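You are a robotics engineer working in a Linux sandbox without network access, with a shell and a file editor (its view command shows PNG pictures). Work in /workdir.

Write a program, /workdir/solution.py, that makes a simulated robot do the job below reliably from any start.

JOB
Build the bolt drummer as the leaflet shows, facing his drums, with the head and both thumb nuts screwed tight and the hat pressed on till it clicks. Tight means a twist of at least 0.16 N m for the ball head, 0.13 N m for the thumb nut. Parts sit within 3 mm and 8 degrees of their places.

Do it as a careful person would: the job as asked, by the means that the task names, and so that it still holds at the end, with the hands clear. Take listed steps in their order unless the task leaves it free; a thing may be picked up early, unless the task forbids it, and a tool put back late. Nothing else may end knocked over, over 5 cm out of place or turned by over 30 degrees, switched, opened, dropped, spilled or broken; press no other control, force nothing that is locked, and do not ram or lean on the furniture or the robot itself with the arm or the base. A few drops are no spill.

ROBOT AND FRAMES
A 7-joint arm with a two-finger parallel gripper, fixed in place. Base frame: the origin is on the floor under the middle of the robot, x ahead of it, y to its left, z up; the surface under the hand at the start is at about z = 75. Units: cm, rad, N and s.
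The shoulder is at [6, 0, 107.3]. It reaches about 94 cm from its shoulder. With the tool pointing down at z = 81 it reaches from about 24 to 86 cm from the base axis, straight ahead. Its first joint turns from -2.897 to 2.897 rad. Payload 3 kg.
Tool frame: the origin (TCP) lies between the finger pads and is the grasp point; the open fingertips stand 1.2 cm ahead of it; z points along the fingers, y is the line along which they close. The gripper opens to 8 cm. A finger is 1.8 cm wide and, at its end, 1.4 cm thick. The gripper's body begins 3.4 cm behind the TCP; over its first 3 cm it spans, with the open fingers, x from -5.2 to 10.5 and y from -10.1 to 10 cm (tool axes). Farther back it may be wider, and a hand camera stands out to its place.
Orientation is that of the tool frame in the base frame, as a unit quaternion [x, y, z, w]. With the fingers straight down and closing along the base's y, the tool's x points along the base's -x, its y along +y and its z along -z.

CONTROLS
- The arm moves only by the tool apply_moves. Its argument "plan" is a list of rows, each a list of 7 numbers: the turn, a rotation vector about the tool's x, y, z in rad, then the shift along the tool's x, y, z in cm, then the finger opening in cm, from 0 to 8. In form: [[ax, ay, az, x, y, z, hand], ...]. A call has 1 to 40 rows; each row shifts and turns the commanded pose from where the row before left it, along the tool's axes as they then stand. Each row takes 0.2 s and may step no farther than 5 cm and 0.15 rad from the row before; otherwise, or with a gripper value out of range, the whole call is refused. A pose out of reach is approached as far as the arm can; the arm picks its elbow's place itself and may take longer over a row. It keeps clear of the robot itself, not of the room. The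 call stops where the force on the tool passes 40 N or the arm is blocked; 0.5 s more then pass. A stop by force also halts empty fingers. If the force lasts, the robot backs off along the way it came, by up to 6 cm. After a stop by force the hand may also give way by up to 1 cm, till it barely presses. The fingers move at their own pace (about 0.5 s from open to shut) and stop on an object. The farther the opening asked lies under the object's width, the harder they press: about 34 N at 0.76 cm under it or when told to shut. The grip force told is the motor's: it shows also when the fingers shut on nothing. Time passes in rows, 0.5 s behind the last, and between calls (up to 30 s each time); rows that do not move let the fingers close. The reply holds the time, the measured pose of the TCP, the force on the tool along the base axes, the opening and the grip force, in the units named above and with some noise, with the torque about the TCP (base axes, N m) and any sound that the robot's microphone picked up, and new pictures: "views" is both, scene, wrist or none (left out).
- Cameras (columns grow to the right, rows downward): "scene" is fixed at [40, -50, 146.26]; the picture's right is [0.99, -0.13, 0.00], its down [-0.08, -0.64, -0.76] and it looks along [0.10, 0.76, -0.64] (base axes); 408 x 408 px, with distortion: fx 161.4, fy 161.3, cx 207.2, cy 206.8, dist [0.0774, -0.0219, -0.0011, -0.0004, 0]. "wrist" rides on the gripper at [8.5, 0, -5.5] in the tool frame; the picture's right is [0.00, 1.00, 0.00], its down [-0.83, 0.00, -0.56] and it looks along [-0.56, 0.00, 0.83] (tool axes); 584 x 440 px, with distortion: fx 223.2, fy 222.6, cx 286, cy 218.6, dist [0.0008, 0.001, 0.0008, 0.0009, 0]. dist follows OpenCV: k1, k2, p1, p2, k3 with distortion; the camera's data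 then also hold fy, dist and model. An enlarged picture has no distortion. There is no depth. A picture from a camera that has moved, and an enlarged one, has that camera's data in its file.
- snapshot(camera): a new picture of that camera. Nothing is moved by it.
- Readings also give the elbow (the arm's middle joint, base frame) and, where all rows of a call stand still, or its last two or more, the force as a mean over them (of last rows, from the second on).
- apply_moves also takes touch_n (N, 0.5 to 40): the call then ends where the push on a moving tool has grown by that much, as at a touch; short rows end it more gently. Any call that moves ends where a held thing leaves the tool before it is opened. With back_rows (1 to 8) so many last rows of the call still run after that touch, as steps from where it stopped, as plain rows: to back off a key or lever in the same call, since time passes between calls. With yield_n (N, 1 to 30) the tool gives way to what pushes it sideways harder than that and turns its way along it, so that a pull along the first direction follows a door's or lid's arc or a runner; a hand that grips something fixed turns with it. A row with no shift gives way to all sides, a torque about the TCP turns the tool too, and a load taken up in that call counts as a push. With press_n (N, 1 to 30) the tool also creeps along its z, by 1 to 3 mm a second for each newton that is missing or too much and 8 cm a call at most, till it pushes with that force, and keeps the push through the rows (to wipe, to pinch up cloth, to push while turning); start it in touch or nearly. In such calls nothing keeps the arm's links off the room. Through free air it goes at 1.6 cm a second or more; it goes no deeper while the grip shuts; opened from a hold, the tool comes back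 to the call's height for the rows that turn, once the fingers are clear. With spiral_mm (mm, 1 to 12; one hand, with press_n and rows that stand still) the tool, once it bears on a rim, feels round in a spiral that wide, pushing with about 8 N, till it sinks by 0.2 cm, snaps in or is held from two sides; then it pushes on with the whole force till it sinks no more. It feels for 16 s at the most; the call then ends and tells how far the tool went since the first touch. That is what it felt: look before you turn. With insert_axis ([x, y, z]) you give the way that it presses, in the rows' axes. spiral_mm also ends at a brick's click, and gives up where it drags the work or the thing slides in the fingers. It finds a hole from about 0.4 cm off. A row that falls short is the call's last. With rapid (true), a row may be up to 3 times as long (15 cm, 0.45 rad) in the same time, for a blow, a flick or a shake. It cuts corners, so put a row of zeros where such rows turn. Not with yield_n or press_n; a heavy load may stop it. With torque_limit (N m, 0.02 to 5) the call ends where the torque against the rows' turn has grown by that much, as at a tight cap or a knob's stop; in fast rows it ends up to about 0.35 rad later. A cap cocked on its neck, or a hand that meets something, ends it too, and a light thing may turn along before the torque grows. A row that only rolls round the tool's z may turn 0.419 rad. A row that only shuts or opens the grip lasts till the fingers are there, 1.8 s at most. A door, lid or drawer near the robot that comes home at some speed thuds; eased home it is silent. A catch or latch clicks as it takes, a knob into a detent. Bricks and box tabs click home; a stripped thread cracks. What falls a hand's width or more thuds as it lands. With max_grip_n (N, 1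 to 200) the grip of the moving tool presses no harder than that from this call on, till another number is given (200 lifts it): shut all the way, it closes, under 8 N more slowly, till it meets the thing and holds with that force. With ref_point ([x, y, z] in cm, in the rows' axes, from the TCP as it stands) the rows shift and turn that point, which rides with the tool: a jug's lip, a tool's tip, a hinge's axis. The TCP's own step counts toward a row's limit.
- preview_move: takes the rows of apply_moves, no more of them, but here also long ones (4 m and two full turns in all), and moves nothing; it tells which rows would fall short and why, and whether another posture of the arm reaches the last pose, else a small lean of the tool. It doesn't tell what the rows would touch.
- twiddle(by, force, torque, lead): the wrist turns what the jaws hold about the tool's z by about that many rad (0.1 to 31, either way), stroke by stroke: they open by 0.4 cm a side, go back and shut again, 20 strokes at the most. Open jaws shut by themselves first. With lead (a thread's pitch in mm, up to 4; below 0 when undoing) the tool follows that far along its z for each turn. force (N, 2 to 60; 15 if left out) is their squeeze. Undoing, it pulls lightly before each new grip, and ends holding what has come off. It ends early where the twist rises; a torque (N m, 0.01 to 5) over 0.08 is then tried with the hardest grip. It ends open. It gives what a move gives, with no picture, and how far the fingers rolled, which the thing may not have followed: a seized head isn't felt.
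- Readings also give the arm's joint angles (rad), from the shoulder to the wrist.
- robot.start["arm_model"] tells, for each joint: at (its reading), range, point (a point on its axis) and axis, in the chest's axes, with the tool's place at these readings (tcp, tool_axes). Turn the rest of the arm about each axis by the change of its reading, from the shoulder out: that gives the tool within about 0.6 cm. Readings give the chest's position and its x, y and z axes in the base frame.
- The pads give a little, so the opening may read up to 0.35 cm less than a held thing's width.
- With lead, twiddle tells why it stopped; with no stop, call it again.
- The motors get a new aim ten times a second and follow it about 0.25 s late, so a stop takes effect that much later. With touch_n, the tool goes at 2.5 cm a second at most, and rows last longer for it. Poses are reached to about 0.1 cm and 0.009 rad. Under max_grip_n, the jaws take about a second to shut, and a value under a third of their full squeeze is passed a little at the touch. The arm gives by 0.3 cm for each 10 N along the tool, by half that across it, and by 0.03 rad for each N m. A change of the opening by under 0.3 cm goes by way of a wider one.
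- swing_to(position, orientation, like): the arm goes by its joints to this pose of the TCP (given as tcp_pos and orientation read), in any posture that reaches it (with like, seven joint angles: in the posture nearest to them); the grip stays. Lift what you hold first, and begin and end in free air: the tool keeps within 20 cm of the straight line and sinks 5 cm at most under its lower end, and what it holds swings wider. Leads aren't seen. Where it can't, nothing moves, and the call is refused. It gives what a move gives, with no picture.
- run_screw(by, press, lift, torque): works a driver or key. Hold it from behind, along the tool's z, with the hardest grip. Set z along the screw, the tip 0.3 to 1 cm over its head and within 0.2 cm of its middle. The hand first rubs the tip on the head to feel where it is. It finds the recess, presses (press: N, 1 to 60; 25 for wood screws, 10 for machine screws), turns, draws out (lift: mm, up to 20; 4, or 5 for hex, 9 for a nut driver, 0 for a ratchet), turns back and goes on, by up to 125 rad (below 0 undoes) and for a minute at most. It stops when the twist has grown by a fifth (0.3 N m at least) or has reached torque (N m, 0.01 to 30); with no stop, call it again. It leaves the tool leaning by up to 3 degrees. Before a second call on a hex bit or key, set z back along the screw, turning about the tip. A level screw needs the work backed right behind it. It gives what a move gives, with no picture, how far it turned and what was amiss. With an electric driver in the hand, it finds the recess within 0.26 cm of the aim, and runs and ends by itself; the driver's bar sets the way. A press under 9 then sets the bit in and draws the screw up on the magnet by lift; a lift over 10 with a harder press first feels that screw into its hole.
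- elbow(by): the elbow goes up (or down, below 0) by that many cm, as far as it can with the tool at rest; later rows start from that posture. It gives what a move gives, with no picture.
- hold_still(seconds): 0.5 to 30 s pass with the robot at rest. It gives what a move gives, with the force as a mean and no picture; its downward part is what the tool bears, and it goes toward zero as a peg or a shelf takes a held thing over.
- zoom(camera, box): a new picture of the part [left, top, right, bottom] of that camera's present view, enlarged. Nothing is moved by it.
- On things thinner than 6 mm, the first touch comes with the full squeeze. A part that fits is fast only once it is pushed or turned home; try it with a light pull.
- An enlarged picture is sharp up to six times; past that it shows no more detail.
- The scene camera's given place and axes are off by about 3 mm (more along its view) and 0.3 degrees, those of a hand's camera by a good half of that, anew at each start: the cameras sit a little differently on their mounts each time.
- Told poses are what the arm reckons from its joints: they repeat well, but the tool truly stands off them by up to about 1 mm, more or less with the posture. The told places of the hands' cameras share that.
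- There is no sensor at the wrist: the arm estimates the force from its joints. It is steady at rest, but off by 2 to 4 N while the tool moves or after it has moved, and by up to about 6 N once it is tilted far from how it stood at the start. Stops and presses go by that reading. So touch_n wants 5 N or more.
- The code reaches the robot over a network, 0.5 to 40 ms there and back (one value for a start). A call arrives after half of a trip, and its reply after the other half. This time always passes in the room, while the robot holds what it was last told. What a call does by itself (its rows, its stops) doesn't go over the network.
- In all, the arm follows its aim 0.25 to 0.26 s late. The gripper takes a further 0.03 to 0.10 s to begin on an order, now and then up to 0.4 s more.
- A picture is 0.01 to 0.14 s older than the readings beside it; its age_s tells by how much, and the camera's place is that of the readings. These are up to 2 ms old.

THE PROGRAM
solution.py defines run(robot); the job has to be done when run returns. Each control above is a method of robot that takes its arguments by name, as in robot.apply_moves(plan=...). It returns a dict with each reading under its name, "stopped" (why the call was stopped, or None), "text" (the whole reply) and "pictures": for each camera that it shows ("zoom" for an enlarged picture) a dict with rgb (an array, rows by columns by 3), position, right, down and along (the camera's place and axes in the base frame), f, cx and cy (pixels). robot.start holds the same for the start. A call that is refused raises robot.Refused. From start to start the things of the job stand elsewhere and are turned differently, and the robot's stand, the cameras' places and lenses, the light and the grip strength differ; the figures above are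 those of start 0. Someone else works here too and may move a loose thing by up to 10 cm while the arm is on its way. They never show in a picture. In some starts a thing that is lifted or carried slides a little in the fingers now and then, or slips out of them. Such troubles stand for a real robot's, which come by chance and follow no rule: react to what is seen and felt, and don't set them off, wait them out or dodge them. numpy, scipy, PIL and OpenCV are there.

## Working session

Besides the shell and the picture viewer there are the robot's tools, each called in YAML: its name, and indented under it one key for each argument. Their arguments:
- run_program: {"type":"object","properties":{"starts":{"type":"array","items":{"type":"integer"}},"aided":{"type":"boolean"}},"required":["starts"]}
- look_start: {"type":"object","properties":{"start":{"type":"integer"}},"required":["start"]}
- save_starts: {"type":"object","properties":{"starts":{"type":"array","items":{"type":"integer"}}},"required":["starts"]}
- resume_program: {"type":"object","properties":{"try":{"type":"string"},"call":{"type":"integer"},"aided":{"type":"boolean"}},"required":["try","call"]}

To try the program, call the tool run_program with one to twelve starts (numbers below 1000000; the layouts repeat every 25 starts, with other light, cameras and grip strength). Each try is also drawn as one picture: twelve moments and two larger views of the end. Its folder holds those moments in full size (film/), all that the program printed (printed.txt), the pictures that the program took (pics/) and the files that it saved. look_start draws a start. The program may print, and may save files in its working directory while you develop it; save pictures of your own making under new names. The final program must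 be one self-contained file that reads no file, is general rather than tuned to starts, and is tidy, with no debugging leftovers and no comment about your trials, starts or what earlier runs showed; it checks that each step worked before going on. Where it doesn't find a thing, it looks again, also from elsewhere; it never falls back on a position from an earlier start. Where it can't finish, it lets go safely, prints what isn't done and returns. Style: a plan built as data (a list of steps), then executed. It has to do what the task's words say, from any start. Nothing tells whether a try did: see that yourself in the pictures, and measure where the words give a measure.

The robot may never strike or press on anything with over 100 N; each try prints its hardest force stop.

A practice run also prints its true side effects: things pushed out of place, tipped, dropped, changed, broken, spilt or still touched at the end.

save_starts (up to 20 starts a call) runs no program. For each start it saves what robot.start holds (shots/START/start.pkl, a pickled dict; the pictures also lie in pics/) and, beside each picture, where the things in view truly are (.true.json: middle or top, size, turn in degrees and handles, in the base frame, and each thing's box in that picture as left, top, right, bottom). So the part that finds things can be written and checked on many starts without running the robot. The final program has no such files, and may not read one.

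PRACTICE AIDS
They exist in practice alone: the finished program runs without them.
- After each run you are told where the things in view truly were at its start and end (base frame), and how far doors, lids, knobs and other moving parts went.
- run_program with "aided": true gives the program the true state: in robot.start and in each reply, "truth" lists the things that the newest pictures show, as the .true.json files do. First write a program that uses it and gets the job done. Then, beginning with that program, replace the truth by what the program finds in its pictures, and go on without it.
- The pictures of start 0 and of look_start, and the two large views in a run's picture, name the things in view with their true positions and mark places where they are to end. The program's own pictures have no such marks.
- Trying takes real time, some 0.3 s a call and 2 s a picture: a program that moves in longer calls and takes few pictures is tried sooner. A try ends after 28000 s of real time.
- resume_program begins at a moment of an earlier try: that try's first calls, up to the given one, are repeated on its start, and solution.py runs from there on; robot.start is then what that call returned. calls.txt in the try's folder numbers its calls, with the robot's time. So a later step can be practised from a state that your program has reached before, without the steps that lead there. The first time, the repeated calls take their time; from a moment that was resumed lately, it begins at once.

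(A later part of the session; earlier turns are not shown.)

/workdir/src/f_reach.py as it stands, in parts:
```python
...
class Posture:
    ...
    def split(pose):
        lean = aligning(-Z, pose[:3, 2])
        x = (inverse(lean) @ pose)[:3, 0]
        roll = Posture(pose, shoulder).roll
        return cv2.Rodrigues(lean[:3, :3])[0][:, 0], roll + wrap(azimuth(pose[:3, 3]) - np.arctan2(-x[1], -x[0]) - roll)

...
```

run_program:
  starts: [50,51,52,53,54,55,56,57,58,59,60,61]
  aided: false

```text
start 50: the program ran to its end; ended at 653 s after 374 calls; force stops 0; side effects: none; picture: runs/035_start50/film.png
truly, at the start (base frame, cm): long nut middle [36.4, 65.3, 76.5], turned 13.0 degrees; wide washer middle [52.7, 35.7, 76.9], turned -45.0 degrees; leg nut middle [26.8, 73.3, 75.9], turned -142.0 degrees; coil spring middle [59.7, 32.7, 77.1], turned 103.0 degrees; arm nut middle [53.9, 19.3, 77.3], turned -45.0 degrees; steel sleeve middle [47.0, 22.3, 77.9], turned -45.0 degrees; small cymbal middle [15.2, 60.5, 76.9], turned -45.0 degrees; felt washer middle [24.7, 39.6, 76.8], turned -45.0 degrees; small cymbal middle [61.5, 26.9, 76.9], turned -45.0 degrees; tall sleeve middle [21.5, 56.2, 78.9], turned -45.0 degrees; large cymbal middle [10.6, 53.0, 76.9], turned -45.0 degrees; brass sleeve middle [33.5, 35.2, 76.8], turned -61.0 degrees; brass sleeve middle [15.5, 49.2, 76.8], turned -109.0 degrees; copper drum middle [35.9, 11.3, 75.8], turned -153.0 degrees; six-sided drum middle [7.8, 60.7, 76.3], turned -6.0 degrees; ball bearing middle [24.5, 23.0, 75.6], turned 133.0 degrees
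truly, at the end (base frame, cm): long nut middle [41.2, 45.5, 78.1], turned 135.0 degrees; wide washer middle [41.2, 45.5, 79.7], turned -31.0 degrees; leg nut middle [26.8, 73.3, 75.9], turned -142.0 degrees; coil spring middle [59.7, 32.7, 77.1], turned 103.0 degrees; arm nut middle [53.9, 19.3, 77.3], turned -45.0 degrees; steel sleeve middle [47.0, 22.3, 77.9], turned -45.0 degrees; small cymbal middle [15.2, 60.5, 76.9], turned -45.0 degrees; felt washer middle [24.7, 39.6, 76.8], turned -45.0 degrees; small cymbal middle [61.5, 26.9, 76.9], turned -45.0 degrees; tall sleeve middle [21.5, 56.2, 78.9], turned -45.0 degrees; large cymbal middle [10.6, 53.0, 76.9], turned -45.0 degrees; brass sleeve middle [34.1, 44.3, 77.8], turned -47.0 degrees; brass sleeve middle [40.1, 38.3, 77.8], turned -152.0 degrees; copper drum middle [35.0, 33.9, 76.9], turned 2.0 degrees; six-sided drum middle [40.1, 38.4, 79.9], turned 75.0 degrees; ball bearing middle [35.5, 39.8, 78.7], turned 135.0 degrees
copper drum: stopped in row 10: the held thing left the tool; the commanded pose is now the measured one
copper drum: stopped in row 15: the held thing left the tool; the commanded pose is now the measured one
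copper drum: there is no way to take it
copper drum: there is no way to take it
copper drum: there is no way to take it
copper drum: there is no way to take it
copper drum: there is no way to take it
Stopped: the copper drum could not be put on. Not done: copper drum, leg nut, tall sleeve, steel sleeve, coil spring, small cymbal, arm nut, large cymbal, felt washer, ball head, small cymbal, hat, thumb nut, thumb nut.

start 51: the program ran to its end; ended at 1271 s after 694 calls; force stops 0; side effects: none; picture: runs/035_start51/film.png
truly, at the start (base frame, cm): long nut middle [41.9, 57.1, 76.5], turned 117.0 degrees; wide washer middle [66.8, 21.6, 76.9], turned -45.0 degrees; leg nut middle [48.4, 46.1, 76.2], turned -41.0 degrees; coil spring middle [68.3, 14.1, 77.1], turned 100.0 degrees; arm nut middle [65.8, 3.5, 77.6], turned 123.0 degrees; steel sleeve middle [61.2, 8.1, 77.9], turned -45.0 degrees; small cymbal middle [29.3, 46.3, 76.9], turned -45.0 degrees; felt washer middle [38.9, 25.5, 76.8], turned -45.0 degrees; small cymbal middle [75.7, 12.7, 76.9], turned -45.0 degrees; tall sleeve middle [35.7, 42.1, 78.9], turned -45.0 degrees; large cymbal middle [24.7, 38.9, 76.9], turned -45.0 degrees; brass sleeve middle [31.1, 17.9, 76.2], turned 49.0 degrees; brass sleeve middle [54.0, -5.4, 76.2], turned -165.0 degrees; copper drum middle [40.9, 18.6, 76.4], turned 76.0 degrees; six-sided drum middle [28.4, 28.1, 76.4], turned 0.0 degrees; ball bearing middle [35.6, 11.4, 77.0], turned -111.0 degrees
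truly, at the end (base frame, cm): long nut middle [55.4, 31.4, 78.1], turned 75.0 degrees; wide washer middle [55.4, 31.4, 79.7], turned -30.0 degrees; leg nut middle [54.4, 30.3, 79.0], turned -43.0 degrees; coil spring middle [55.4, 31.4, 82.6], turned -5.0 degrees; arm nut middle [53.9, 29.7, 83.7], turned -43.0 degrees; steel sleeve middle [48.0, 35.5, 78.9], turned -1.0 degrees; small cymbal middle [48.0, 35.5, 81.1], turned -30.0 degrees; small cymbal middle [48.0, 35.5, 82.0], turned 73.0 degrees; tall sleeve middle [59.7, 24.1, 79.9], turned -46.0 degrees; large cymbal middle [59.7, 24.1, 83.1], turned -46.0 degrees; brass sleeve middle [54.4, 24.3, 77.8], turned 127.0 degrees; copper drum middle [48.4, 30.2, 79.9], turned 91.0 degrees; six-sided drum middle [54.4, 24.3, 79.9], turned 15.0 degrees; ball bearing middle [49.8, 25.6, 78.7], turned -44.0 degrees; ball head middle [55.4, 31.4, 86.7], turned 85.0 degrees; steel hat middle [55.4, 31.4, 88.3], turned 50.0 degrees
The drummer is built.

start 52: the program ran to its end; ended at 1645 s after 860 calls; force stops 0; side effects: none; picture: runs/035_start52/film.png
truly, at the start (base frame, cm): long nut middle [40.4, 71.6, 77.1], turned -91.0 degrees; wide washer middle [66.8, 49.9, 76.9], turned -45.0 degrees; leg nut middle [32.1, 79.3, 76.5], turned 117.0 degrees; coil spring middle [74.3, 45.3, 77.1], turned 106.0 degrees; arm nut middle [66.8, 38.2, 77.6], turned 130.0 degrees; steel sleeve middle [61.2, 36.4, 77.9], turned -45.0 degrees; small cymbal middle [29.3, 74.6, 76.9], turned -45.0 degrees; felt washer middle [38.9, 53.7, 76.8], turned -45.0 degrees; small cymbal middle [75.7, 41.0, 76.9], turned -45.0 degrees; tall sleeve middle [35.7, 70.4, 78.9], turned -45.0 degrees;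 large cymbal middle [24.7, 67.2, 76.9], turned -45.0 degrees; brass sleeve middle [32.2, 70.5, 76.8], turned -125.0 degrees; brass sleeve middle [59.1, 26.9, 76.8], turned -129.0 degrees; copper drum middle [35.7, 41.4, 75.8], turned -101.0 degrees; six-sided drum middle [27.6, 58.5, 76.4], turned 4.0 degrees; ball bearing middle [53.1, 24.9, 77.0], turned -44.0 degrees
truly, at the end (base frame, cm): long nut middle [55.5, 59.4, 78.1], turned -46.0 degrees; wide washer middle [55.6, 59.4, 79.7], turned -46.0 degrees; leg nut middle [54.5, 58.4, 79.0], turned -45.0 degrees; coil spring middle [55.5, 59.4, 82.6], turned 103.0 degrees; arm nut middle [53.9, 57.8, 83.7], turned -45.0 degrees; steel sleeve middle [48.3, 63.7, 78.9], turned 14.0 degrees; small cymbal middle [48.2, 63.7, 82.0], turned 42.0 degrees; tall sleeve middle [59.7, 52.1, 79.9], turned -31.0 degrees; large cymbal middle [59.7, 52.1, 83.1], turned 179.0 degrees; brass sleeve middle [48.4, 58.4, 77.8], turned 99.0 degrees; brass sleeve middle [54.3, 52.3, 77.8], turned -133.0 degrees; copper drum middle [48.5, 58.3, 79.9], turned -102.0 degrees; six-sided drum middle [54.4, 52.4, 79.9], turned -165.0 degrees; ball bearing middle [49.8, 53.8, 78.7], turned -46.0 degrees; ball head middle [55.5, 59.4, 86.7], turned 123.0 degrees; steel hat middle [55.5, 59.4, 88.3], turned -138.0 degrees
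arm nut: the fingers did not close on it
arm nut: it is not where it was seen
felt washer: it does not go onto its post
The drummer is built.

start 53: the program ran to its end; ended at 1413 s after 756 calls; force stops 0; side effects: none; picture: runs/035_start53/film.png
truly, at the start (base frame, cm): long nut middle [78.5, 18.1, 77.1], turned 40.0 degrees; wide washer middle [82.5, -12.0, 76.9], turned -90.0 degrees; leg nut middle [87.7, 30.1, 76.1], turned 54.0 degrees; coil spring middle [85.6, -8.1, 77.1], turned 27.0 degrees; arm nut middle [56.6, -14.1, 76.4], turned -43.0 degrees; steel sleeve middle [69.0, -17.5, 77.9], turned -90.0 degrees; small cymbal middle [73.5, 32.0, 76.9], turned -90.0 degrees; felt washer middle [65.5, 10.5, 76.8], turned -90.0 degrees; small cymbal middle [82.5, -24.5, 76.9], turned -90.0 degrees; tall sleeve middle [75.0, 24.5, 78.9], turned -90.0 degrees; large cymbal middle [65.0, 30.0, 76.9], turned -90.0 degrees; brass sleeve middle [78.9, 27.4, 76.8], turned -133.0 degrees; brass sleeve middle [59.7, 4.1, 76.8], turned 61.0 degrees; copper drum middle [65.7, -2.6, 76.4], turned 105.0 degrees; six-sided drum middle [57.3, 9.0, 76.2], turned -129.0 degrees; ball bearing middle [58.7, -21.1, 77.6], turned 178.0 degrees
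truly, at the end (base frame, cm): long nut middle [81.3, 2.9, 78.1], turned 30.0 degrees; wide washer middle [81.3, 2.9, 79.7], turned -89.0 degrees; leg nut middle [79.7, 2.9, 79.0], turned -91.0 degrees; coil spring middle [81.2, 2.9, 82.6], turned 29.0 degrees; arm nut middle [79.0, 3.0, 83.7], turned -90.0 degrees; steel sleeve middle [79.0, 11.1, 78.9], turned -45.0 degrees; tall sleeve middle [79.0, -5.2, 79.9], turned -76.0 degrees; large cymbal middle [79.0, -5.2, 83.1], turned 134.0 degrees; brass sleeve middle [75.4, -1.3, 77.8], turned -41.0 degrees; brass sleeve middle [75.4, 7.2, 77.8], turned 61.0 degrees; copper drum middle [75.4, 7.2, 79.9], turned 133.0 degrees; six-sided drum middle [75.4, -1.3, 79.9], turned -91.0 degrees; ball bearing middle [73.2, 3.0, 78.7], turned -90.0 degrees; ball head middle [81.2, 2.9, 86.7], turned -4.0 degrees; steel hat middle [81.2, 2.9, 88.3], turned 18.0 degrees; thumb nut middle [79.0, -5.3, 83.9], turned -127.0 degrees
copper drum: the fingers did not close on it
copper drum: it is not where it was seen
The drummer is built.

start 54: the program ran to its end; ended at 1525 s after 865 calls; force stops 0; side effects: none; picture: runs/035_start54/film.png
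truly, at the start (base frame, cm): wide washer middle [59.8, 35.7, 76.9], turned -45.0 degrees; leg nut middle [44.7, 60.8, 75.9], turned -125.0 degrees; coil spring middle [66.9, 22.9, 77.1], turned 167.0 degrees; arm nut middle [60.7, 17.7, 77.6], turned -127.0 degrees; steel sleeve middle [54.1, 22.3, 77.9], turned -45.0 degrees; felt washer middle [31.8, 39.6, 76.8], turned -45.0 degrees; small cymbal middle [68.6, 26.9, 76.9], turned -45.0 degrees; tall sleeve middle [28.6, 56.2, 78.9], turned -45.0 degrees; large cymbal middle [17.7, 53.0, 76.9], turned -45.0 degrees; brass sleeve middle [38.8, 19.3, 75.6], turned 135.0 degrees; copper drum middle [28.4, 42.9, 76.4], turned 93.0 degrees; six-sided drum middle [38.0, 23.9, 76.4], turned 144.0 degrees; ball bearing middle [46.6, 10.5, 75.6], turned -88.0 degrees; ball head middle [41.1, 67.2, 76.5], turned -115.0 degrees; steel hat middle [54.0, 27.6, 76.2], turned -157.0 degrees; thumb nut middle [35.9, 40.3, 76.1], turned -116.0 degrees
truly, at the end (base frame, cm): long nut middle [48.2, 45.5, 78.1], turned -44.0 degrees; wide washer middle [48.2, 45.5, 79.7], turned -15.0 degrees; leg nut middle [47.1, 44.4, 79.0], turned -44.0 degrees; coil spring middle [48.2, 45.5, 82.6], turned -177.0 degrees; arm nut middle [46.7, 43.9, 83.7], turned -43.0 degrees; steel sleeve middle [40.8, 49.6, 78.9], turned -39.0 degrees; small cymbal middle [40.8, 49.6, 82.0], turned 116.0 degrees; small cymbal middle [40.8, 49.6, 81.1], turned 89.0 degrees; tall sleeve middle [52.5, 38.2, 79.9], turned 180.0 degrees; large cymbal middle [52.4, 38.2, 83.1], turned -45.0 degrees; copper drum middle [41.1, 44.2, 79.9], turned 78.0 degrees; six-sided drum middle [47.2, 38.4, 79.9], turned 135.0 degrees; ball bearing middle [42.5,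 39.7, 78.7], turned 136.0 degrees; ball head middle [48.2, 45.5, 86.7], turned -156.0 degrees; steel hat middle [48.2, 45.5, 88.3], turned -156.0 degrees; thumb nut middle [40.8, 49.6, 82.8], turned -159.0 degrees
thumb nut: stopped in row 4: the held thing left the tool; the commanded pose is now the measured one
thumb nut: it is not where it was seen
thumb nut: the fingers did not close on it
thumb nut: the fingers did not close on it
thumb nut: the fingers did not close on it
thumb nut: the fingers did not close on it
thumb nut: it is not where it was seen
Stopped: the thumb nut could not be put on. Not done: thumb nut.

start 55: the program ran to its end; ended at 2046 s after 1143 calls; force stops 0; side effects: none; picture: runs/035_start55/film.png
truly, at the start (base frame, cm): long nut middle [19.6, 64.9, 75.8], turned -4.0 degrees; wide washer middle [47.0, 57.5, 76.9], turned 0.0 degrees; leg nut middle [10.2, 56.7, 76.5], turned -152.0 degrees; coil spring middle [58.0, 53.5, 77.1], turned 76.0 degrees; arm nut middle [55.9, 31.6, 77.4], turned 98.0 degrees; steel sleeve middle [52.5, 44.0, 77.9], turned 0.0 degrees; small cymbal middle [3.0, 48.5, 76.9], turned 0.0 degrees; felt washer middle [24.5, 40.5, 76.8], turned 0.0 degrees; small cymbal middle [59.5, 57.5, 76.9], turned 0.0 degrees; tall sleeve middle [10.5, 50.0, 78.9], turned 0.0 degrees; large cymbal middle [5.0, 40.0, 76.9], turned 0.0 degrees; brass sleeve middle [12.8, 31.5, 75.6], turned 0.0 degrees; brass sleeve middle [19.8, 53.0, 76.8], turned -176.0 degrees; copper drum middle [18.5, 31.3, 75.8], turned 63.0 degrees; six-sided drum middle [16.2, 47.8, 76.4], turned -63.0 degrees; ball bearing middle [42.5, 33.7, 77.6], turned 167.0 degrees
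truly, at the end (base frame, cm): long nut middle [32.0, 56.2, 78.1], turned 119.0 degrees; wide washer middle [32.1, 56.2, 79.7], turned 134.0 degrees; leg nut middle [32.1, 54.7, 79.0], turned 3.0 degrees; coil spring middle [32.0, 56.3, 82.6], turned 97.0 degrees; arm nut middle [32.0, 54.0, 83.7], turned 0.0 degrees; steel sleeve middle [23.8, 54.0, 78.9], turned 74.0 degrees; small cymbal middle [23.8, 54.1, 81.1], turned 28.0 degrees; small cymbal middle [23.8, 54.1, 82.0], turned 176.0 degrees; tall sleeve middle [40.1, 53.9, 79.9], turned -25.0 degrees; large cymbal middle [40.1, 54.0, 83.1], turned 13.0 degrees; brass sleeve middle [36.2, 50.4, 77.8], turned 84.0 degrees; copper drum middle [27.7, 50.5, 79.9], turned 2.0 degrees; six-sided drum middle [36.2, 50.4, 79.9], turned -1.0 degrees; ball bearing middle [31.9, 48.2, 78.7], turned 179.0 degrees; ball head middle [32.0, 56.2, 86.7], turned -148.0 degrees; steel hat middle [32.0, 56.2, 88.3], turned 1.0 degrees
long nut: stopped in row 12: the held thing left the tool; the commanded pose is now the measured one
long nut: it is not where it was seen
long nut: it lies in the fingers so that it can't be put there
thumb nut: it is not yet tight
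The drummer is built.

start 56: the program ran to its end; ended at 1279 s after 703 calls; force stops 0; side effects: none; picture: runs/035_start56/film.png
truly, at the start (base frame, cm): long nut middle [45.7, 77.0, 76.5], turned 167.0 degrees; wide washer middle [66.8, 42.8, 76.9], turned -45.0 degrees; leg nut middle [35.9, 70.1, 76.5], turned 35.0 degrees; coil spring middle [73.4, 30.7, 77.1], turned -37.0 degrees; arm nut middle [37.5, 35.2, 76.4], turned -79.0 degrees; steel sleeve middle [61.2, 29.3, 77.9], turned -45.0 degrees; small cymbal middle [29.3, 67.5, 76.9], turned -45.0 degrees; small cymbal middle [75.7, 33.9, 76.9], turned -45.0 degrees; tall sleeve middle [35.7, 63.3, 78.9], turned -45.0 degrees; large cymbal middle [24.7, 60.1, 76.9], turned -45.0 degrees; brass sleeve middle [23.8, 44.8, 76.2], turned -103.0 degrees; brass sleeve middle [62.5, 38.3, 76.8], turned 77.0 degrees; copper drum middle [31.0, 48.7, 76.4], turned -164.0 degrees; six-sided drum middle [28.8, 53.5, 76.4], turned -43.0 degrees; ball bearing middle [57.3, 33.4, 77.6], turned -90.0 degrees; ball head middle [32.0, 74.7, 77.1], turned 13.0 degrees
truly, at the end (base frame, cm): long nut middle [55.4, 52.4, 78.1], turned -165.0 degrees; wide washer middle [55.5, 52.4, 79.7], turned -47.0 degrees; leg nut middle [54.3, 51.3, 79.0], turned -46.0 degrees; coil spring middle [55.5, 52.4, 82.6], turned -38.0 degrees; arm nut middle [53.9, 50.8, 83.7], turned -45.0 degrees; steel sleeve middle [48.2, 56.7, 78.9], turned -35.0 degrees; small cymbal middle [48.1, 56.7, 82.0], turned 177.0 degrees; small cymbal middle [48.1, 56.7, 81.1], turned -1.0 degrees; tall sleeve middle [59.6, 45.1, 79.9], turned -16.0 degrees; large cymbal middle [59.5, 45.1, 83.1], turned 178.0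 degrees; brass sleeve middle [54.3, 45.3, 77.8], turned -60.0 degrees; brass sleeve middle [48.4, 51.4, 77.8], turned 167.0 degrees; copper drum middle [48.3, 51.3, 79.9], turned -164.0 degrees; six-sided drum middle [54.3, 45.3, 79.9], turned -105.0 degrees; ball bearing middle [49.6, 46.7, 78.7], turned 134.0 degrees; ball head middle [55.4, 52.4, 86.7], turned -26.0 degrees
The drummer is built.

start 57: the program ran to its end; ended at 1262 s after 684 calls; force stops 0; side effects: none; picture: runs/035_start57/film.png
truly, at the start (base frame, cm): wide washer middle [66.8, 42.8, 76.9], turned -45.0 degrees; coil spring middle [68.4, 37.3, 77.1], turned -127.0 degrees; arm nut middle [46.8, 29.6, 77.1], turned -135.0 degrees; steel sleeve middle [61.2, 29.3, 77.9], turned -45.0 degrees; felt washer middle [38.9, 46.7, 76.8], turned -45.0 degrees; small cymbal middle [75.7, 33.9, 76.9], turned -45.0 degrees; brass sleeve middle [30.3, 45.0, 76.8], turned -96.0 degrees; brass sleeve middle [66.8, 33.2, 76.8], turned -74.0 degrees; copper drum middle [67.0, 27.2, 76.4], turned -28.0 degrees; ball bearing middle [48.5, 19.8, 77.0], turned -121.0 degrees; steel hat middle [63.1, 19.3, 76.2], turned -169.0 degrees; thumb nut middle [58.9, 27.5, 76.1], turned 53.0 degrees
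truly, at the end (base frame, cm): long nut middle [55.5, 52.5, 78.1], turned -105.0 degrees; wide washer middle [55.4, 52.5, 79.7], turned -46.0 degrees; leg nut middle [54.4, 51.4, 79.0], turned -46.0 degrees; coil spring middle [55.5, 52.5, 82.6], turned -115.0 degrees; arm nut middle [53.9, 50.9, 83.7], turned -44.0 degrees; steel sleeve middle [48.2, 56.8, 78.9], turned -44.0 degrees; small cymbal middle [48.1, 56.8, 81.1], turned 119.0 degrees; small cymbal middle [48.1, 56.8, 82.0], turned 102.0 degrees; tall sleeve middle [59.6, 45.2, 79.9], turned -31.0 degrees; large cymbal middle [59.6, 45.2, 83.1], turned -2.0 degrees; brass sleeve middle [54.4, 45.4, 77.8], turned -12.0 degrees; brass sleeve middle [48.4, 51.3, 77.8], turned 17.0 degrees; copper drum middle [48.4, 51.4, 79.9], turned 65.0 degrees; six-sided drum middle [54.3, 45.4, 79.9], turned 15.0 degrees; ball bearing middle [49.7, 46.8, 78.7], turned 135.0 degrees; ball head middle [55.4, 52.5, 86.7], turned 41.0 degrees
truly, parts that move: space key slides from 0 (shut) to 4 (open) mm: -0 at the start, -0 to -0 on the way, -0 at the end; menu key slides from 0 (shut) to 4 (open) mm: -0 at the start, -0 to -0 on the way, -0 at the end; right control key slides from 0 (shut) to 4 (open) mm: -0 at the start, -0 to -0 on the way, -0 at the end; v key slides from 0 (shut) to 4 (open) mm: -0 at the start, -0 to -0 on the way, -0 at the end; kitchen scale tare button slides from 0 (shut) to 2 (open) mm: -0 at the start, -0 to -0 on the way, -0 at the end; left alt key slides from 0 (shut) to 4 (open) mm: -0 at the start, -0 to -0 on the way, -0 at the end; top drawer unit drawer slides from 0 (shut) to 455 (open) mm: 0 at the start, 0 to 0 on the way, 0 at the end
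The drummer is built.

start 58: the program ran to its end; ended at 1389 s after 740 calls; force stops 0; side effects: none; picture: runs/035_start58/film.png
truly, at the start (base frame, cm): long nut middle [27.6, 60.5, 77.1], turned 60.0 degrees; wide washer middle [59.7, 28.7, 76.9], turned -45.0 degrees; leg nut middle [39.3, 57.0, 76.0], turned 27.0 degrees; arm nut middle [61.0, 12.2, 77.3], turned -45.0 degrees; steel sleeve middle [54.1, 15.2, 77.9], turned -45.0 degrees; small cymbal middle [22.3, 53.4, 76.9], turned -45.0 degrees; felt washer middle [31.8, 32.5, 76.8], turned -45.0 degrees; small cymbal middle [68.6, 19.8, 76.9], turned -45.0 degrees; tall sleeve middle [28.6, 49.2, 78.9], turned -45.0 degrees; large cymbal middle [17.7, 46.0, 76.9], turned -45.0 degrees; brass sleeve middle [17.6, 33.4, 75.6], turned -46.0 degrees; copper drum middle [43.7, 5.2, 75.8], turned 176.0 degrees; six-sided drum middle [14.3, 36.0, 75.8], turned -16.0 degrees; ball bearing middle [31.9, 24.8, 77.6], turned -178.0 degrees; ball head middle [34.0, 67.1, 76.5], turned -139.0 degrees; steel hat middle [33.6, 15.4, 75.6], turned 151.0 degrees
truly, at the end (base frame, cm): long nut middle [48.5, 38.2, 78.1], turned -46.0 degrees; wide washer middle [48.4, 38.2, 79.7], turned -32.0 degrees; leg nut middle [47.4, 37.1, 79.0], turned -46.0 degrees; coil spring middle [48.5, 38.3, 82.6], turned 74.0 degrees; arm nut middle [46.9, 36.7, 83.7], turned -45.0 degrees; steel sleeve middle [41.2, 42.5, 78.9], turned -46.0 degrees; small cymbal middle [41.2, 42.6, 81.1], turned -47.0 degrees; small cymbal middle [41.1, 42.5, 82.0], turned -34.0 degrees; tall sleeve middle [52.6, 30.9, 79.9], turned -47.0 degrees; large cymbal middle [52.6, 30.9, 83.1], turned -48.0 degrees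; brass sleeve middle [47.3, 31.1, 77.8], turned -58.0 degrees; brass sleeve middle [41.4, 37.1, 77.8], turned 180.0 degrees; copper drum middle [41.4, 37.2, 79.9], turned -155.0 degrees; six-sided drum middle [47.4, 31.1, 79.9], turned -46.0 degrees; ball bearing middle [42.7, 32.6, 78.7], turned 134.0 degrees; ball head middle [48.5, 38.2, 86.7], turned -7.0 degrees
long nut: stopped in row 1: the held thing left the tool; the commanded pose is now the measured one
arm nut: stopped in row 7: the held thing left the tool; the commanded pose is now the measured one
The drummer is built.

start 59: the program ran to its end; ended at 825 s after 345 calls; force stops 0; side effects: none; picture: runs/035_start59/film.png
truly, at the start (base frame, cm): long nut middle [81.4, 21.6, 77.1], turned -55.0 degrees; wide washer middle [77.5, -7.0, 76.9], turned -90.0 degrees; leg nut middle [80.9, 35.4, 76.3], turned 29.0 degrees; coil spring middle [74.5, -13.5, 77.1], turned 38.0 degrees; arm nut middle [52.1, -20.7, 77.0], turned 117.0 degrees; steel sleeve middle [64.0, -12.5, 77.9], turned -90.0 degrees; small cymbal middle [68.5, 37.0, 76.9], turned -90.0 degrees; felt washer middle [60.5, 15.5, 76.8], turned -90.0 degrees; small cymbal middle [77.5, -19.5, 76.9], turned -90.0 degrees; tall sleeve middle [70.0, 29.5, 78.9], turned -90.0 degrees; large cymbal middle [60.0, 35.0, 76.9], turned -90.0 degrees; brass sleeve middle [59.4, 10.5, 76.8], turned 36.0 degrees; brass sleeve middle [64.4, -19.5, 76.8], turned 13.0 degrees; copper drum middle [60.5, 3.7, 76.4], turned 118.0 degrees; six-sided drum middle [49.6, 6.2, 75.8], turned 179.0 degrees; ball bearing middle [48.7, -9.8, 77.0], turned -131.0 degrees
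truly, at the end (base frame, cm): long nut middle [76.3, 8.0, 78.1], turned -90.0 degrees; wide washer middle [76.3, 8.0, 79.7], turned -91.0 degrees; leg nut middle [70.6, 4.5, 78.2], turned 98.0 degrees; coil spring middle [74.5, -13.5, 77.1], turned 38.0 degrees; arm nut middle [52.1, -20.7, 77.0], turned 117.0 degrees; steel sleeve middle [64.0, -12.5, 77.9], turned -90.0 degrees; small cymbal middle [68.5, 37.0, 76.9], turned -90.0 degrees; felt washer middle [60.4, 15.5, 76.8], turned -99.0 degrees; small cymbal middle [77.5, -19.5, 76.9], turned -90.0 degrees; tall sleeve middle [70.0, 29.5, 78.9], turned -90.0 degrees; large cymbal middle [60.0, 35.0, 76.9], turned -90.0 degrees; brass sleeve middle [70.5, 12.2, 77.8], turned 36.0 degrees; brass sleeve middle [70.6, 3.7, 77.8], turned 73.0 degrees; copper drum middle [70.5, 12.2, 79.9], turned 118.0 degrees; six-sided drum middle [70.5, 3.7, 79.9], turned 150.0 degrees; ball bearing middle [68.1, 8.0, 78.7], turned -90.0 degrees
leg nut: stopped in row 13: the held thing left the tool; the commanded pose is now the measured one
leg nut: stopped in row 16: the held thing left the tool; the commanded pose is now the measured one
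leg nut: there is no way to take it
leg nut: there is no way to take it
leg nut: there is no way to take it
leg nut: there is no way to take it
leg nut: there is no way to take it
Stopped: the leg nut could not be put on. Not done: leg nut, tall sleeve, steel sleeve, coil spring, small cymbal, arm nut, large cymbal, felt washer, ball head, small cymbal, hat, thumb nut, thumb nut.

start 60: the program ran to its end; ended at 1059 s after 465 calls; force stops 0; side effects: none; picture: runs/035_start60/film.png
truly, at the start (base frame, cm): long nut middle [34.2, 66.4, 76.5], turned -171.0 degrees; wide washer middle [59.8, 28.6, 76.9], turned -45.0 degrees; leg nut middle [26.5, 60.4, 76.5], turned 71.0 degrees; coil spring middle [64.1, 26.1, 77.1], turned -165.0 degrees; arm nut middle [55.8, 19.4, 77.6], turned 138.0 degrees; steel sleeve middle [54.1, 15.2, 77.9], turned -45.0 degrees; small cymbal middle [22.3, 53.4, 76.9], turned -45.0 degrees; small cymbal middle [68.6, 19.8, 76.9], turned -45.0 degrees; large cymbal middle [17.7, 46.0, 76.9], turned -45.0 degrees; copper drum middle [50.4, 12.5, 76.4], turned -66.0 degrees; six-sided drum middle [24.6, 25.1, 75.8], turned 161.0 degrees; ball bearing middle [45.8, 3.9, 77.0], turned 70.0 degrees; ball head middle [43.7, 57.4, 76.5], turned -105.0 degrees; steel hat middle [40.4, 9.3, 75.6], turned 7.0 degrees; thumb nut middle [35.7, 24.1, 76.1], turned -134.0 degrees; steel plinth middle [45.6, 35.7, 81.1], turned -45.0 degrees
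truly, at the end (base frame, cm): long nut middle [48.3, 38.4, 78.1], turned -45.0 degrees; wide washer middle [48.3, 38.3, 79.8], turned 1.0 degrees; leg nut middle [47.3, 37.3, 79.0], turned -42.0 degrees; coil spring middle [48.3, 38.4, 82.6], turned -149.0 degrees; arm nut middle [51.8, 32.1, 77.6], turned 86.0 degrees; steel sleeve middle [40.9, 42.6, 78.9], turned -45.0 degrees; small cymbal middle [22.3, 53.4, 76.9], turned -45.0 degrees; felt washer middle [31.8, 32.5, 76.8], turned -45.0 degrees; small cymbal middle [40.9, 42.7, 81.1], turned -45.0 degrees; tall sleeve middle [52.6, 31.0, 79.9], turned -52.0 degrees; large cymbal middle [17.7, 46.0, 76.9], turned -45.0 degrees; brass sleeve middle [47.2, 31.2, 77.8], turned 115.0 degrees; copper drum middle [41.1, 37.3, 79.9], turned -21.0 degrees; six-sided drum middle [47.2, 31.3, 79.9], turned 134.0 degrees; ball bearing middle [42.5, 32.7, 78.7], turned 135.0 degrees; ball head middle [43.7, 57.4, 76.5], turned -105.0 degrees
truly, parts that move: kitchen scale tare button slides from 0 (shut) to 2 (open) mm: -0 at the start, -0 to -0 on the way, -0 at the end; system key slides from 0 (shut) to 4 (open) mm: -0 at the start, -0 to -0 on the way, -0 at the end; left alt key slides from 0 (shut) to 4 (open) mm: -0 at the start, -0 to -0 on the way, -0 at the end; space key slides from 0 (shut) to 4 (open) mm: -0 at the start, -0 to -0 on the way, -0 at the end
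arm nut: stopped in row 11: the held thing left the tool; the commanded pose is now the measured one
arm nut: there is no way to take it
arm nut: there is no way to take it
arm nut: there is no way to take it
arm nut: there is no way to take it
arm nut: there is no way to take it
arm nut: there is no way to take it
Stopped: the arm nut could not be put on. Not done: arm nut, large cymbal, felt washer, ball head, small cymbal, hat, thumb nut, thumb nut.

start 61: the program ran to its end; ended at 1292 s after 715 calls; force stops 0; side effects: none; picture: runs/035_start61/film.png
truly, at the start (base frame, cm): long nut middle [32.5, 67.6, 77.1], turned 122.0 degrees; wide washer middle [59.8, 42.8, 76.9], turned -45.0 degrees; leg nut middle [36.9, 75.5, 76.0], turned 30.0 degrees; coil spring middle [63.3, 38.3, 77.1], turned 133.0 degrees; arm nut middle [61.0, 26.3, 77.3], turned -45.0 degrees; steel sleeve middle [54.1, 29.3, 77.9], turned -45.0 degrees; small cymbal middle [22.3, 67.5, 76.9], turned -45.0 degrees; felt washer middle [31.8, 46.7, 76.8], turned -45.0 degrees; small cymbal middle [68.6, 33.9, 76.9], turned -45.0 degrees; tall sleeve middle [28.6, 63.3, 78.9], turned -45.0 degrees; large cymbal middle [17.7, 60.1, 76.9], turned -45.0 degrees; brass sleeve middle [18.8, 69.4, 76.8], turned 75.0 degrees; brass sleeve middle [52.8, 24.5, 76.8], turned 60.0 degrees; copper drum middle [39.4, 31.9, 76.4], turned 47.0 degrees; six-sided drum middle [21.5, 54.4, 76.4], turned -156.0 degrees; ball bearing middle [46.6, 22.5, 77.6], turned 109.0 degrees
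truly, at the end (base frame, cm): long nut middle [48.4, 52.4, 78.1], turned 73.0 degrees; wide washer middle [48.3, 52.4, 79.7], turned -46.0 degrees; leg nut middle [47.2, 51.3, 79.0], turned -46.0 degrees; coil spring middle [48.4, 52.4, 82.6], turned 126.0 degrees; arm nut middle [46.8, 50.9, 83.7], turned -45.0 degrees; steel sleeve middle [41.0, 56.7, 78.9], turned -50.0 degrees; small cymbal middle [41.0, 56.8, 82.0], turned 178.0 degrees; small cymbal middle [41.0, 56.7, 81.1], turned -32.0 degrees; tall sleeve middle [52.5, 45.1, 79.9], turned 178.0 degrees; large cymbal middle [52.5, 45.0, 83.1], turned 178.0 degrees; brass sleeve middle [41.3, 51.4, 77.8], turned 43.0 degrees; brass sleeve middle [47.2, 45.4, 77.8], turned 120.0 degrees; copper drum middle [41.2, 51.4, 79.9], turned 46.0 degrees; six-sided drum middle [47.2, 45.4, 79.9], turned -166.0 degrees; ball bearing middle [42.6, 46.8, 78.7], turned 135.0 degrees; ball head middle [48.3, 52.4, 86.7], turned -14.0 degrees
The drummer is built.
```

```bash
cd /workdir && ls runs/035_start50 runs/035_start50/pics | head -30; for s in 50 54 59 60; do echo == $s; ls runs/035_start$s/pics | wc -l; tail -30 runs/035_start$s/calls.txt | cut -c1-160; done
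```

```text
runs/035_start50:
calls.txt
film
film.png
pics
printed.txt
solution.py

runs/035_start50/pics:
000_scene.json
000_scene.png
000_wrist.json
000_wrist.png
001_wrist.json
001_wrist.png
007_zoom.json
007_zoom.png
008_zoom.json
008_zoom.png
011_zoom.json
011_zoom.png
012_zoom.json
012_zoom.png
014_zoom.json
014_zoom.png
016_zoom.json
016_zoom.png
017_zoom.json
017_zoom.png
019_zoom.json
== 50
226
345 582.4 s apply_moves
346 582.4 s zoom
347 592.1 s apply_moves
348 592.1 s zoom
349 594.4 s apply_moves
350 594.4 s zoom
351 599.2 s apply_moves
352 599.3 s zoom
353 602.4 s apply_moves
354 603.3 s apply_moves
355 603.4 s zoom
356 610.4 s apply_moves
357 619.3 s apply_moves
358 619.3 s zoom
359 621.7 s apply_moves
360 621.7 s zoom
361 626.6 s apply_moves
362 626.6 s zoom
363 629.8 s apply_moves
364 630.7 s apply_moves
365 630.7 s zoom
366 640.3 s apply_moves
367 640.4 s zoom
368 642.7 s apply_moves
369 642.7 s zoom
370 645.6 s apply_moves
371 646.7 s apply_moves
372 648.2 s apply_moves
373 651.4 s apply_moves
374 652.8 s swing_to
== 54
372
836 1468.1 s zoom
837 1470.1 s apply_moves
838 1471.0 s apply_moves
839 1471.9 s apply_moves
840 1472.8 s apply_moves
841 1475.2 s apply_moves
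842 1477.8 s apply_moves
843 1478.9 s apply_moves
844 1480.0 s apply_moves
845 1485.1 s apply_moves
846 1485.1 s zoom
847 1486.8 s apply_moves
848 1487.7 s apply_moves
849 1487.8 s zoom
850 1491.2 s apply_moves
851 1493.6 s apply_moves
852 1495.7 s apply_moves
853 1496.8 s apply_moves
854 1497.9 s apply_moves
855 1508.6 s apply_moves
856 1514.7 s apply_moves
857 1514.8 s zoom
858 1516.3 s apply_moves
859 1517.2 s apply_moves
860 1517.2 s zoom
861 1518.7 s apply_moves
862 1519.8 s apply_moves
863 1521.4 s apply_moves
864 1523.5 s apply_moves
865 1524.5 s swing_to
== 59
184
316 530.5 s zoom
317 561.6 s apply_moves
318 592.9 s apply_moves
319 592.9 s zoom
320 594.2 s apply_moves
321 595.1 s apply_moves
322 595.1 s zoom
323 626.2 s apply_moves
324 657.5 s apply_moves
325 657.5 s zoom
326 658.8 s apply_moves
327 659.7 s apply_moves
328 659.8 s zoom
329 690.9 s apply_moves
330 722.1 s apply_moves
331 722.2 s zoom
332 723.5 s apply_moves
333 724.4 s apply_moves
334 724.4 s zoom
335 755.5 s apply_moves
336 786.8 s apply_moves
337 786.8 s zoom
338 788.1 s apply_moves
339 789.0 s apply_moves
340 789.0 s zoom
341 820.1 s apply_moves
342 821.3 s apply_moves
343 822.6 s apply_moves
344 824.3 s apply_moves
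345 825.0 s swing_to
== 60
244
436 764.3 s zoom
437 795.4 s apply_moves
438 826.7 s apply_moves
439 826.8 s zoom
440 828.1 s apply_moves
441 829.0 s apply_moves
442 829.0 s zoom
443 860.1 s apply_moves
444 891.5 s apply_moves
445 891.5 s zoom
446 892.8 s apply_moves
447 893.7 s apply_moves
448 893.7 s zoom
449 924.9 s apply_moves
450 956.2 s apply_moves
451 956.2 s zoom
452 957.5 s apply_moves
453 958.4 s apply_moves
454 958.5 s zoom
455 989.6 s apply_moves
456 1020.9 s apply_moves
457 1020.9 s zoom
458 1022.2 s apply_moves
459 1023.1 s apply_moves
460 1023.1 s zoom
461 1054.3 s apply_moves
462 1055.4 s apply_moves
463 1056.7 s apply_moves
464 1058.0 s apply_moves
465 1059.2 s swing_to
```

View /workdir/runs/035_start50/film.png

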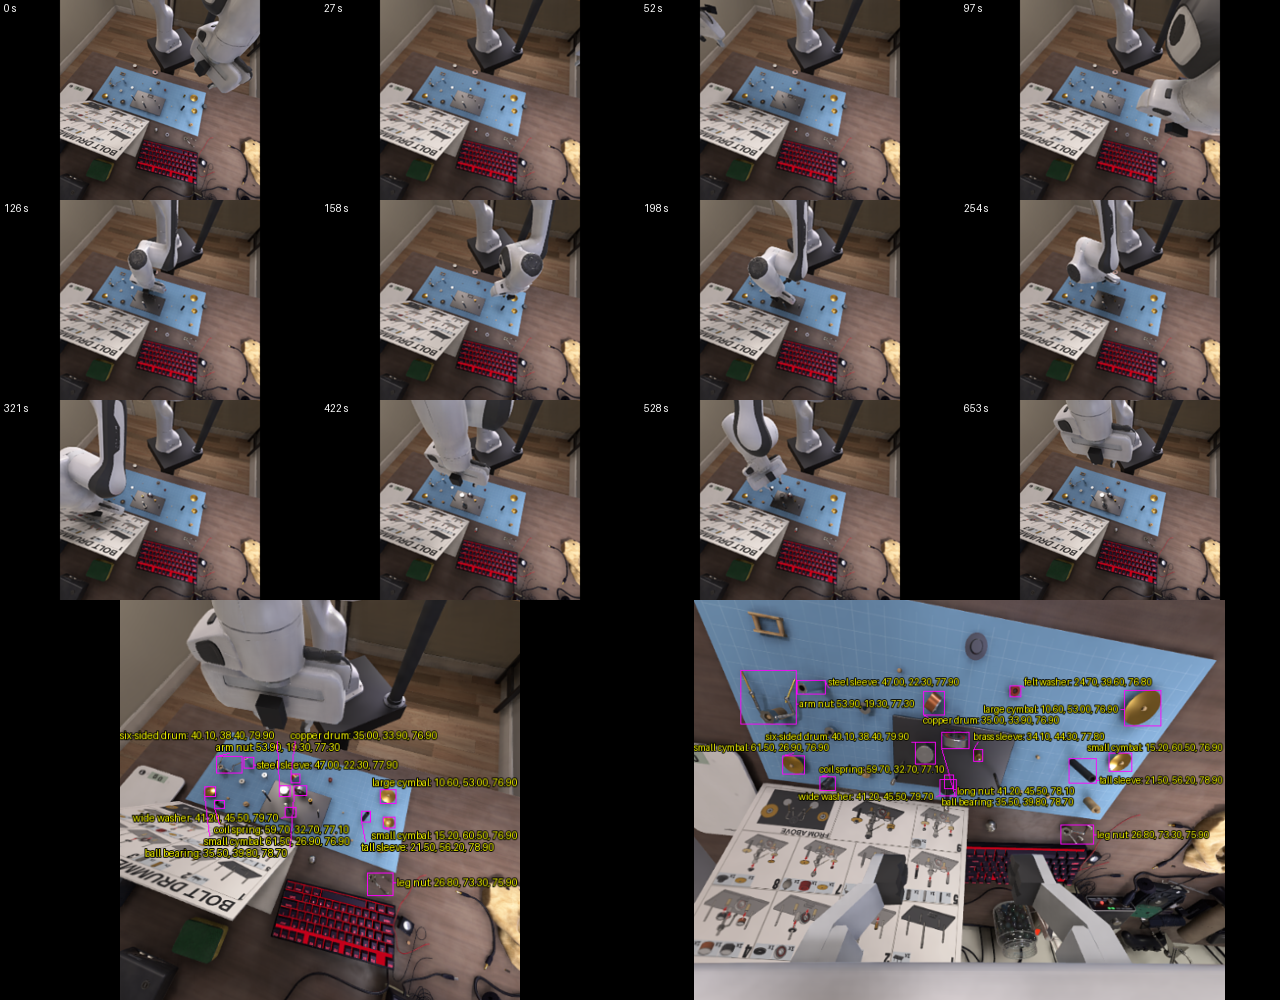

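```bash
cd /workdir && export OMP_NUM_THREADS=1 OPENBLAS_NUM_THREADS=1 && cat dev/io_.py && cat dev/mont.py && cat dev/lib.py | head -60 && ls dev && nproc && free -g | head -2
```

```text
import json,cv2,glob,numpy as np,sys
sys.path.insert(0,'/workdir/dev')
def load(f):
    if not f.endswith('.png'):
        run,i=f.split(':'); f=[g for g in sorted(glob.glob(f'/workdir/runs/{run}*/pics/{int(i):03d}_*.png'))][-1]
    p=json.load(open(f[:-4]+'.json')); p['rgb']=cv2.imread(f)[:,:,::-1].copy(); p['file']=f
    return p
import pickle
def survey(s):
    f=[g for g in glob.glob(f'/workdir/runs/01[012]_start{s}/survey.pkl')][0]
    return pickle.load(open(f,'rb'))
def grid(ims,cols,out='/workdir/dev/v.png',w=292,labels=None,gamma=0.75):
    o=[]
    for i,im in enumerate(ims):
        im=cv2.resize(np.ascontiguousarray(im[:,:,::-1]),(w,int(w*ims[0].shape[0]/ims[0].shape[1])),interpolation=cv2.INTER_AREA)
        im=(255*(im/255.)**gamma).astype(np.uint8)
        if labels: cv2.putText(im,str(labels[i]),(3,13),0,0.45,(0,255,255),1)
        o.append(im)
    while len(o)%cols: o.append(np.zeros_like(o[0]))
    cv2.imwrite(out,np.vstack([np.hstack(o[i:i+cols]) for i in range(0,len(o),cols)]))
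import sys,cv2,numpy as np,glob
def mont(files,cols,out,flip=False,scale=1.0,label=True):
    ims=[]
    for f in files:
        im=cv2.imread(f)
        if flip: im=im[::-1,::-1]
        im=cv2.resize(im,(int(584*scale),int(440*scale)),interpolation=cv2.INTER_AREA)
        if label: cv2.putText(im,f.split('/')[-1][:-4],(3,14),0,0.5,(0,255,255),1)
        ims.append(im)
    while len(ims)%cols: ims.append(np.zeros_like(ims[0]))
    cv2.imwrite(out,np.vstack([np.hstack(ims[i:i+cols]) for i in range(0,len(ims),cols)]))
if __name__=='__main__':
    # run, comma list or a-b, cols, flip, scale
    run=sys.argv[1]; d=glob.glob(f'/workdir/runs/{run}*/pics')[0]
    ids=[]
    for t in sys.argv[2].split(','):
        if '-' in t:
            a,b=map(int,t.split('-')); ids+=list(range(a,b+1)) if a<=b else list(range(a,b-1,-1))
        else: ids.append(int(t))
    fs=[]
    for i in ids: fs+=[f for f in sorted(glob.glob(f'{d}/{i:03d}_*.png')) if 'scene' not in f]
    mont(fs,int(sys.argv[3]),sys.argv[6] if len(sys.argv)>6 else '/workdir/dev/v.png',int(sys.argv[4]),float(sys.argv[5]))
import glob,sys
sys.path.insert(0,'/workdir/dev')
for _f in sorted(glob.glob('/workdir/src/*.py')): exec(compile(open(_f).read(),_f,'exec'))
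from io_ import *
np.set_printoptions(precision=3,suppress=True,linewidth=150)
def overlay(view,items,crop=None,covers=(),up=2,spacing=4):
    im=view.rgb.copy(); im=cv2.resize(im,None,fx=up,fy=up,interpolation=cv2.INTER_CUBIC); allp=[]
    for k,(sh,po) in enumerate(items):
        p,t=seen_outline(sh,po,view,covers,spacing); uv=(view.project(p)+0.5)*up-0.5; allp.append(uv)
        for u in uv: cv2.circle(im,(int(u[0]*16),int(u[1]*16)),14,[(0,255,0),(255,0,255),(255,255,0)][k%3],-1,cv2.LINE_AA,4)
    if crop:
        uv=np.vstack(allp)
        if len(uv):
            c=(uv.min(0)+uv.max(0))/2; h=max(((uv.max(0)-uv.min(0))/2*crop).max(),40*up)
            im=cv2.getRectSubPix(im,(int(2*h),int(2*h)),(float(c[0]),float(c[1])))
        else: im=im[:400,:400]
    return im
def support(shape,pose,views,sigma=1.0,covers=()):
    w=[]
    for v in views:
        p,t=seen_outline(shape,pose,v,covers)
        if len(p): w.append(Trace(v,p,t,3*sigma).match(np.zeros(len(p)),sigma)[1])
    return np.concatenate(w).mean()
def model():
    return pickle.load(open('/workdir/runs/013_start1/model.pkl','rb'))
def raw_outline(shape,eye,step):
    return joined([s.outline(eye,step) for s in shape.solids+((shape.bore,) if shape.bore else ())])
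def pose6(x): return shift(*x[3:6])@turn(x[:3])
def dimfit(make,p0,sd,pics,sig=(8,5,3,2,1.4,1,1,1),quiet=False):
    """make(p)->(items[(shape,pose,[pic idx])], corr or list of corr); p0, sd dicts"""
    names=[k for k in p0 if sd.get(k,0)>0]; p=dict(p0); base=[V(q) for q in pics]; told=[v.pose.copy() for v in base]
    S=np.array([sd[k] for k in names])
    def cams(c): return [t@(c[i] if isinstance(c,list) else c) for i,t in enumerate(told)]
    for s in sig:
        items,c=make(p); C=cams(c); rec=[]
        for k,(sh,po,idx) in enumerate(items):
            for i in idx:
                v=base[i]; v.pose=C[i]; eye=carry(inverse(po),v.eye); step=4.0/v.scale(carry(po,sh.centre))*1.00137
                P,T=raw_outline(sh,eye,step)
                keep=(np.abs(sh.distance(P))<0.004)&(length(np.cross(T,unit(eye-P)))>0.2)&v.shows(carry(po,P))
                keep[keep]=~sh.hides(P[keep],eye,sh.SIGHT_STEPS)
                if keep.any(): rec.append((k,i,step,keep,Trace(v,carry(po,P[keep]),T[keep]@po[:3,:3].T,3*s)))
        J=[np.zeros((r[3].sum(),len(names))) for r in rec]
        for j,n in enumerate(names):
            q=dict(p); q[n]+=1e-5; it,c=make(q); C=cams(c)
            for r,(k,i,step,keep,tr) in enumerate(rec):
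                sh,po,_=it[k]; v=base[i]; v.pose=C[i]; P,_=raw_outline(sh,carry(inverse(po),v.eye),step)
                if len(P)==len(keep):
                    d=((v.project(carry(po,P[keep]))-tr.pixels)*tr.normals).sum(1)/1e-5; d[np.abs(d)>5000]=0; J[r][:,j]=d
        x=np.zeros(len(names)); off=np.array([p[k]-p0[k] for k in names])
        for _ in range(8):
            N=np.diag(1/S**2); g=-(off+x)/S**2; W=[]
            for (k,i,step,keep,tr),j in zip(rec,J):
                gap,w=tr.match(j@x,s); A=j.T*w/(2*s)**2; N=N+A@j; g=g+A@gap; W.append(w)
            x+=np.linalg.solve(N,g)
        for n,d in zip(names,x): p[n]+=d
    if not quiet:
        e=np.sqrt(np.diag(np.linalg.inv(N)))
        print('support',round(np.concatenate(W).mean(),3),' '.join(f'{n}={p[n]:.3f}' + (f'(±{ee:.2f})' if ee>0.02 else '') for n,ee in zip(names,e)))
    items,c=make(p)
b8.pkl
base.py
basin.py
build.py
ed.py
exp1.py
exp1_c.py
exp2.py
exp3.py
exp4.py
exp5.py
exp6.py
exp7.py
exp8.py
fitarm.py
fitleg.py
holds.py
io_.py
lib.py
m0.png
m1.png
mont.py
mz.py
old
parts0.pkl
parts1.pkl
parts10.pkl
parts11.pkl
parts12.pkl
parts13.pkl
parts14.pkl
parts15.pkl
parts16.pkl
parts17.pkl
parts18.pkl
parts19.pkl
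parts2.pkl
parts20.pkl
parts21.pkl
parts22.pkl
parts23.pkl
parts24.pkl
parts3.pkl
parts4.pkl
parts5.pkl
parts6.pkl
parts7.pkl
parts8.pkl
parts9.pkl
pegs.py
pegs2.py
prep.pkl
prep.py
prof.py
rob.py
rp.py
seg.sh
sh0.pkl
sh1.pkl
sh10.pkl
sh11.pkl
sh12.pkl
sh13.pkl
sh14.pkl
sh15.pkl
sh16.pkl
sh17.pkl
sh18.pkl
sh19.pkl
sh2.pkl
sh20.pkl
sh21.pkl
sh22.pkl
sh23.pkl
sh24.pkl
sh3.pkl
sh4.pkl
sh5.pkl
sh6.pkl
sh7.pkl
sh8.pkl
sh9.pkl
stable.py
stats.py
surv.py
survey_prog.py
t1.py
t2.py
t3.py
t4.py
t5.py
t6.py
t7.py
t8.py
t9.py
tb2.py
tboard.py
tdiag.py
tfall.py
tfind.py
tik.py
tone.py
tplan.py
tshow.py
tspots.py
tw.py
v.png
v2.png
x_free.py
x_log.py
x_survey.py
x_tight.py
x_trace.py
1
               total        used        free      shared  buff/cache   available
Mem:               3           0           3           0           0           3
```

```bash
cd /workdir && python3 - <<'E'
import glob,cv2,numpy as np
ims=[]
for s in (50,54,59,60):
    fs=sorted(glob.glob(f'runs/035_start{s}/pics/*_zoom.png'))[-3:]
    print(fs)
    for f in fs:
        im=cv2.imread(f); im=cv2.resize(im,(500,377)); cv2.putText(im,f'{s} '+f.split('/')[-1],(5,20),0,0.6,(0,255,255),2); ims.append(im)
cv2.imwrite('dev/v.png',np.vstack([np.hstack(ims[i:i+3]) for i in range(0,12,3)]))
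E
```

```text
['runs/035_start50/pics/410_zoom.png', 'runs/035_start50/pics/412_zoom.png', 'runs/035_start50/pics/414_zoom.png']
['runs/035_start54/pics/908_zoom.png', 'runs/035_start54/pics/917_zoom.png', 'runs/035_start54/pics/920_zoom.png']
['runs/035_start59/pics/379_zoom.png', 'runs/035_start59/pics/383_zoom.png', 'runs/035_start59/pics/386_zoom.png']
['runs/035_start60/pics/506_zoom.png', 'runs/035_start60/pics/510_zoom.png', 'runs/035_start60/pics/513_zoom.png']
```

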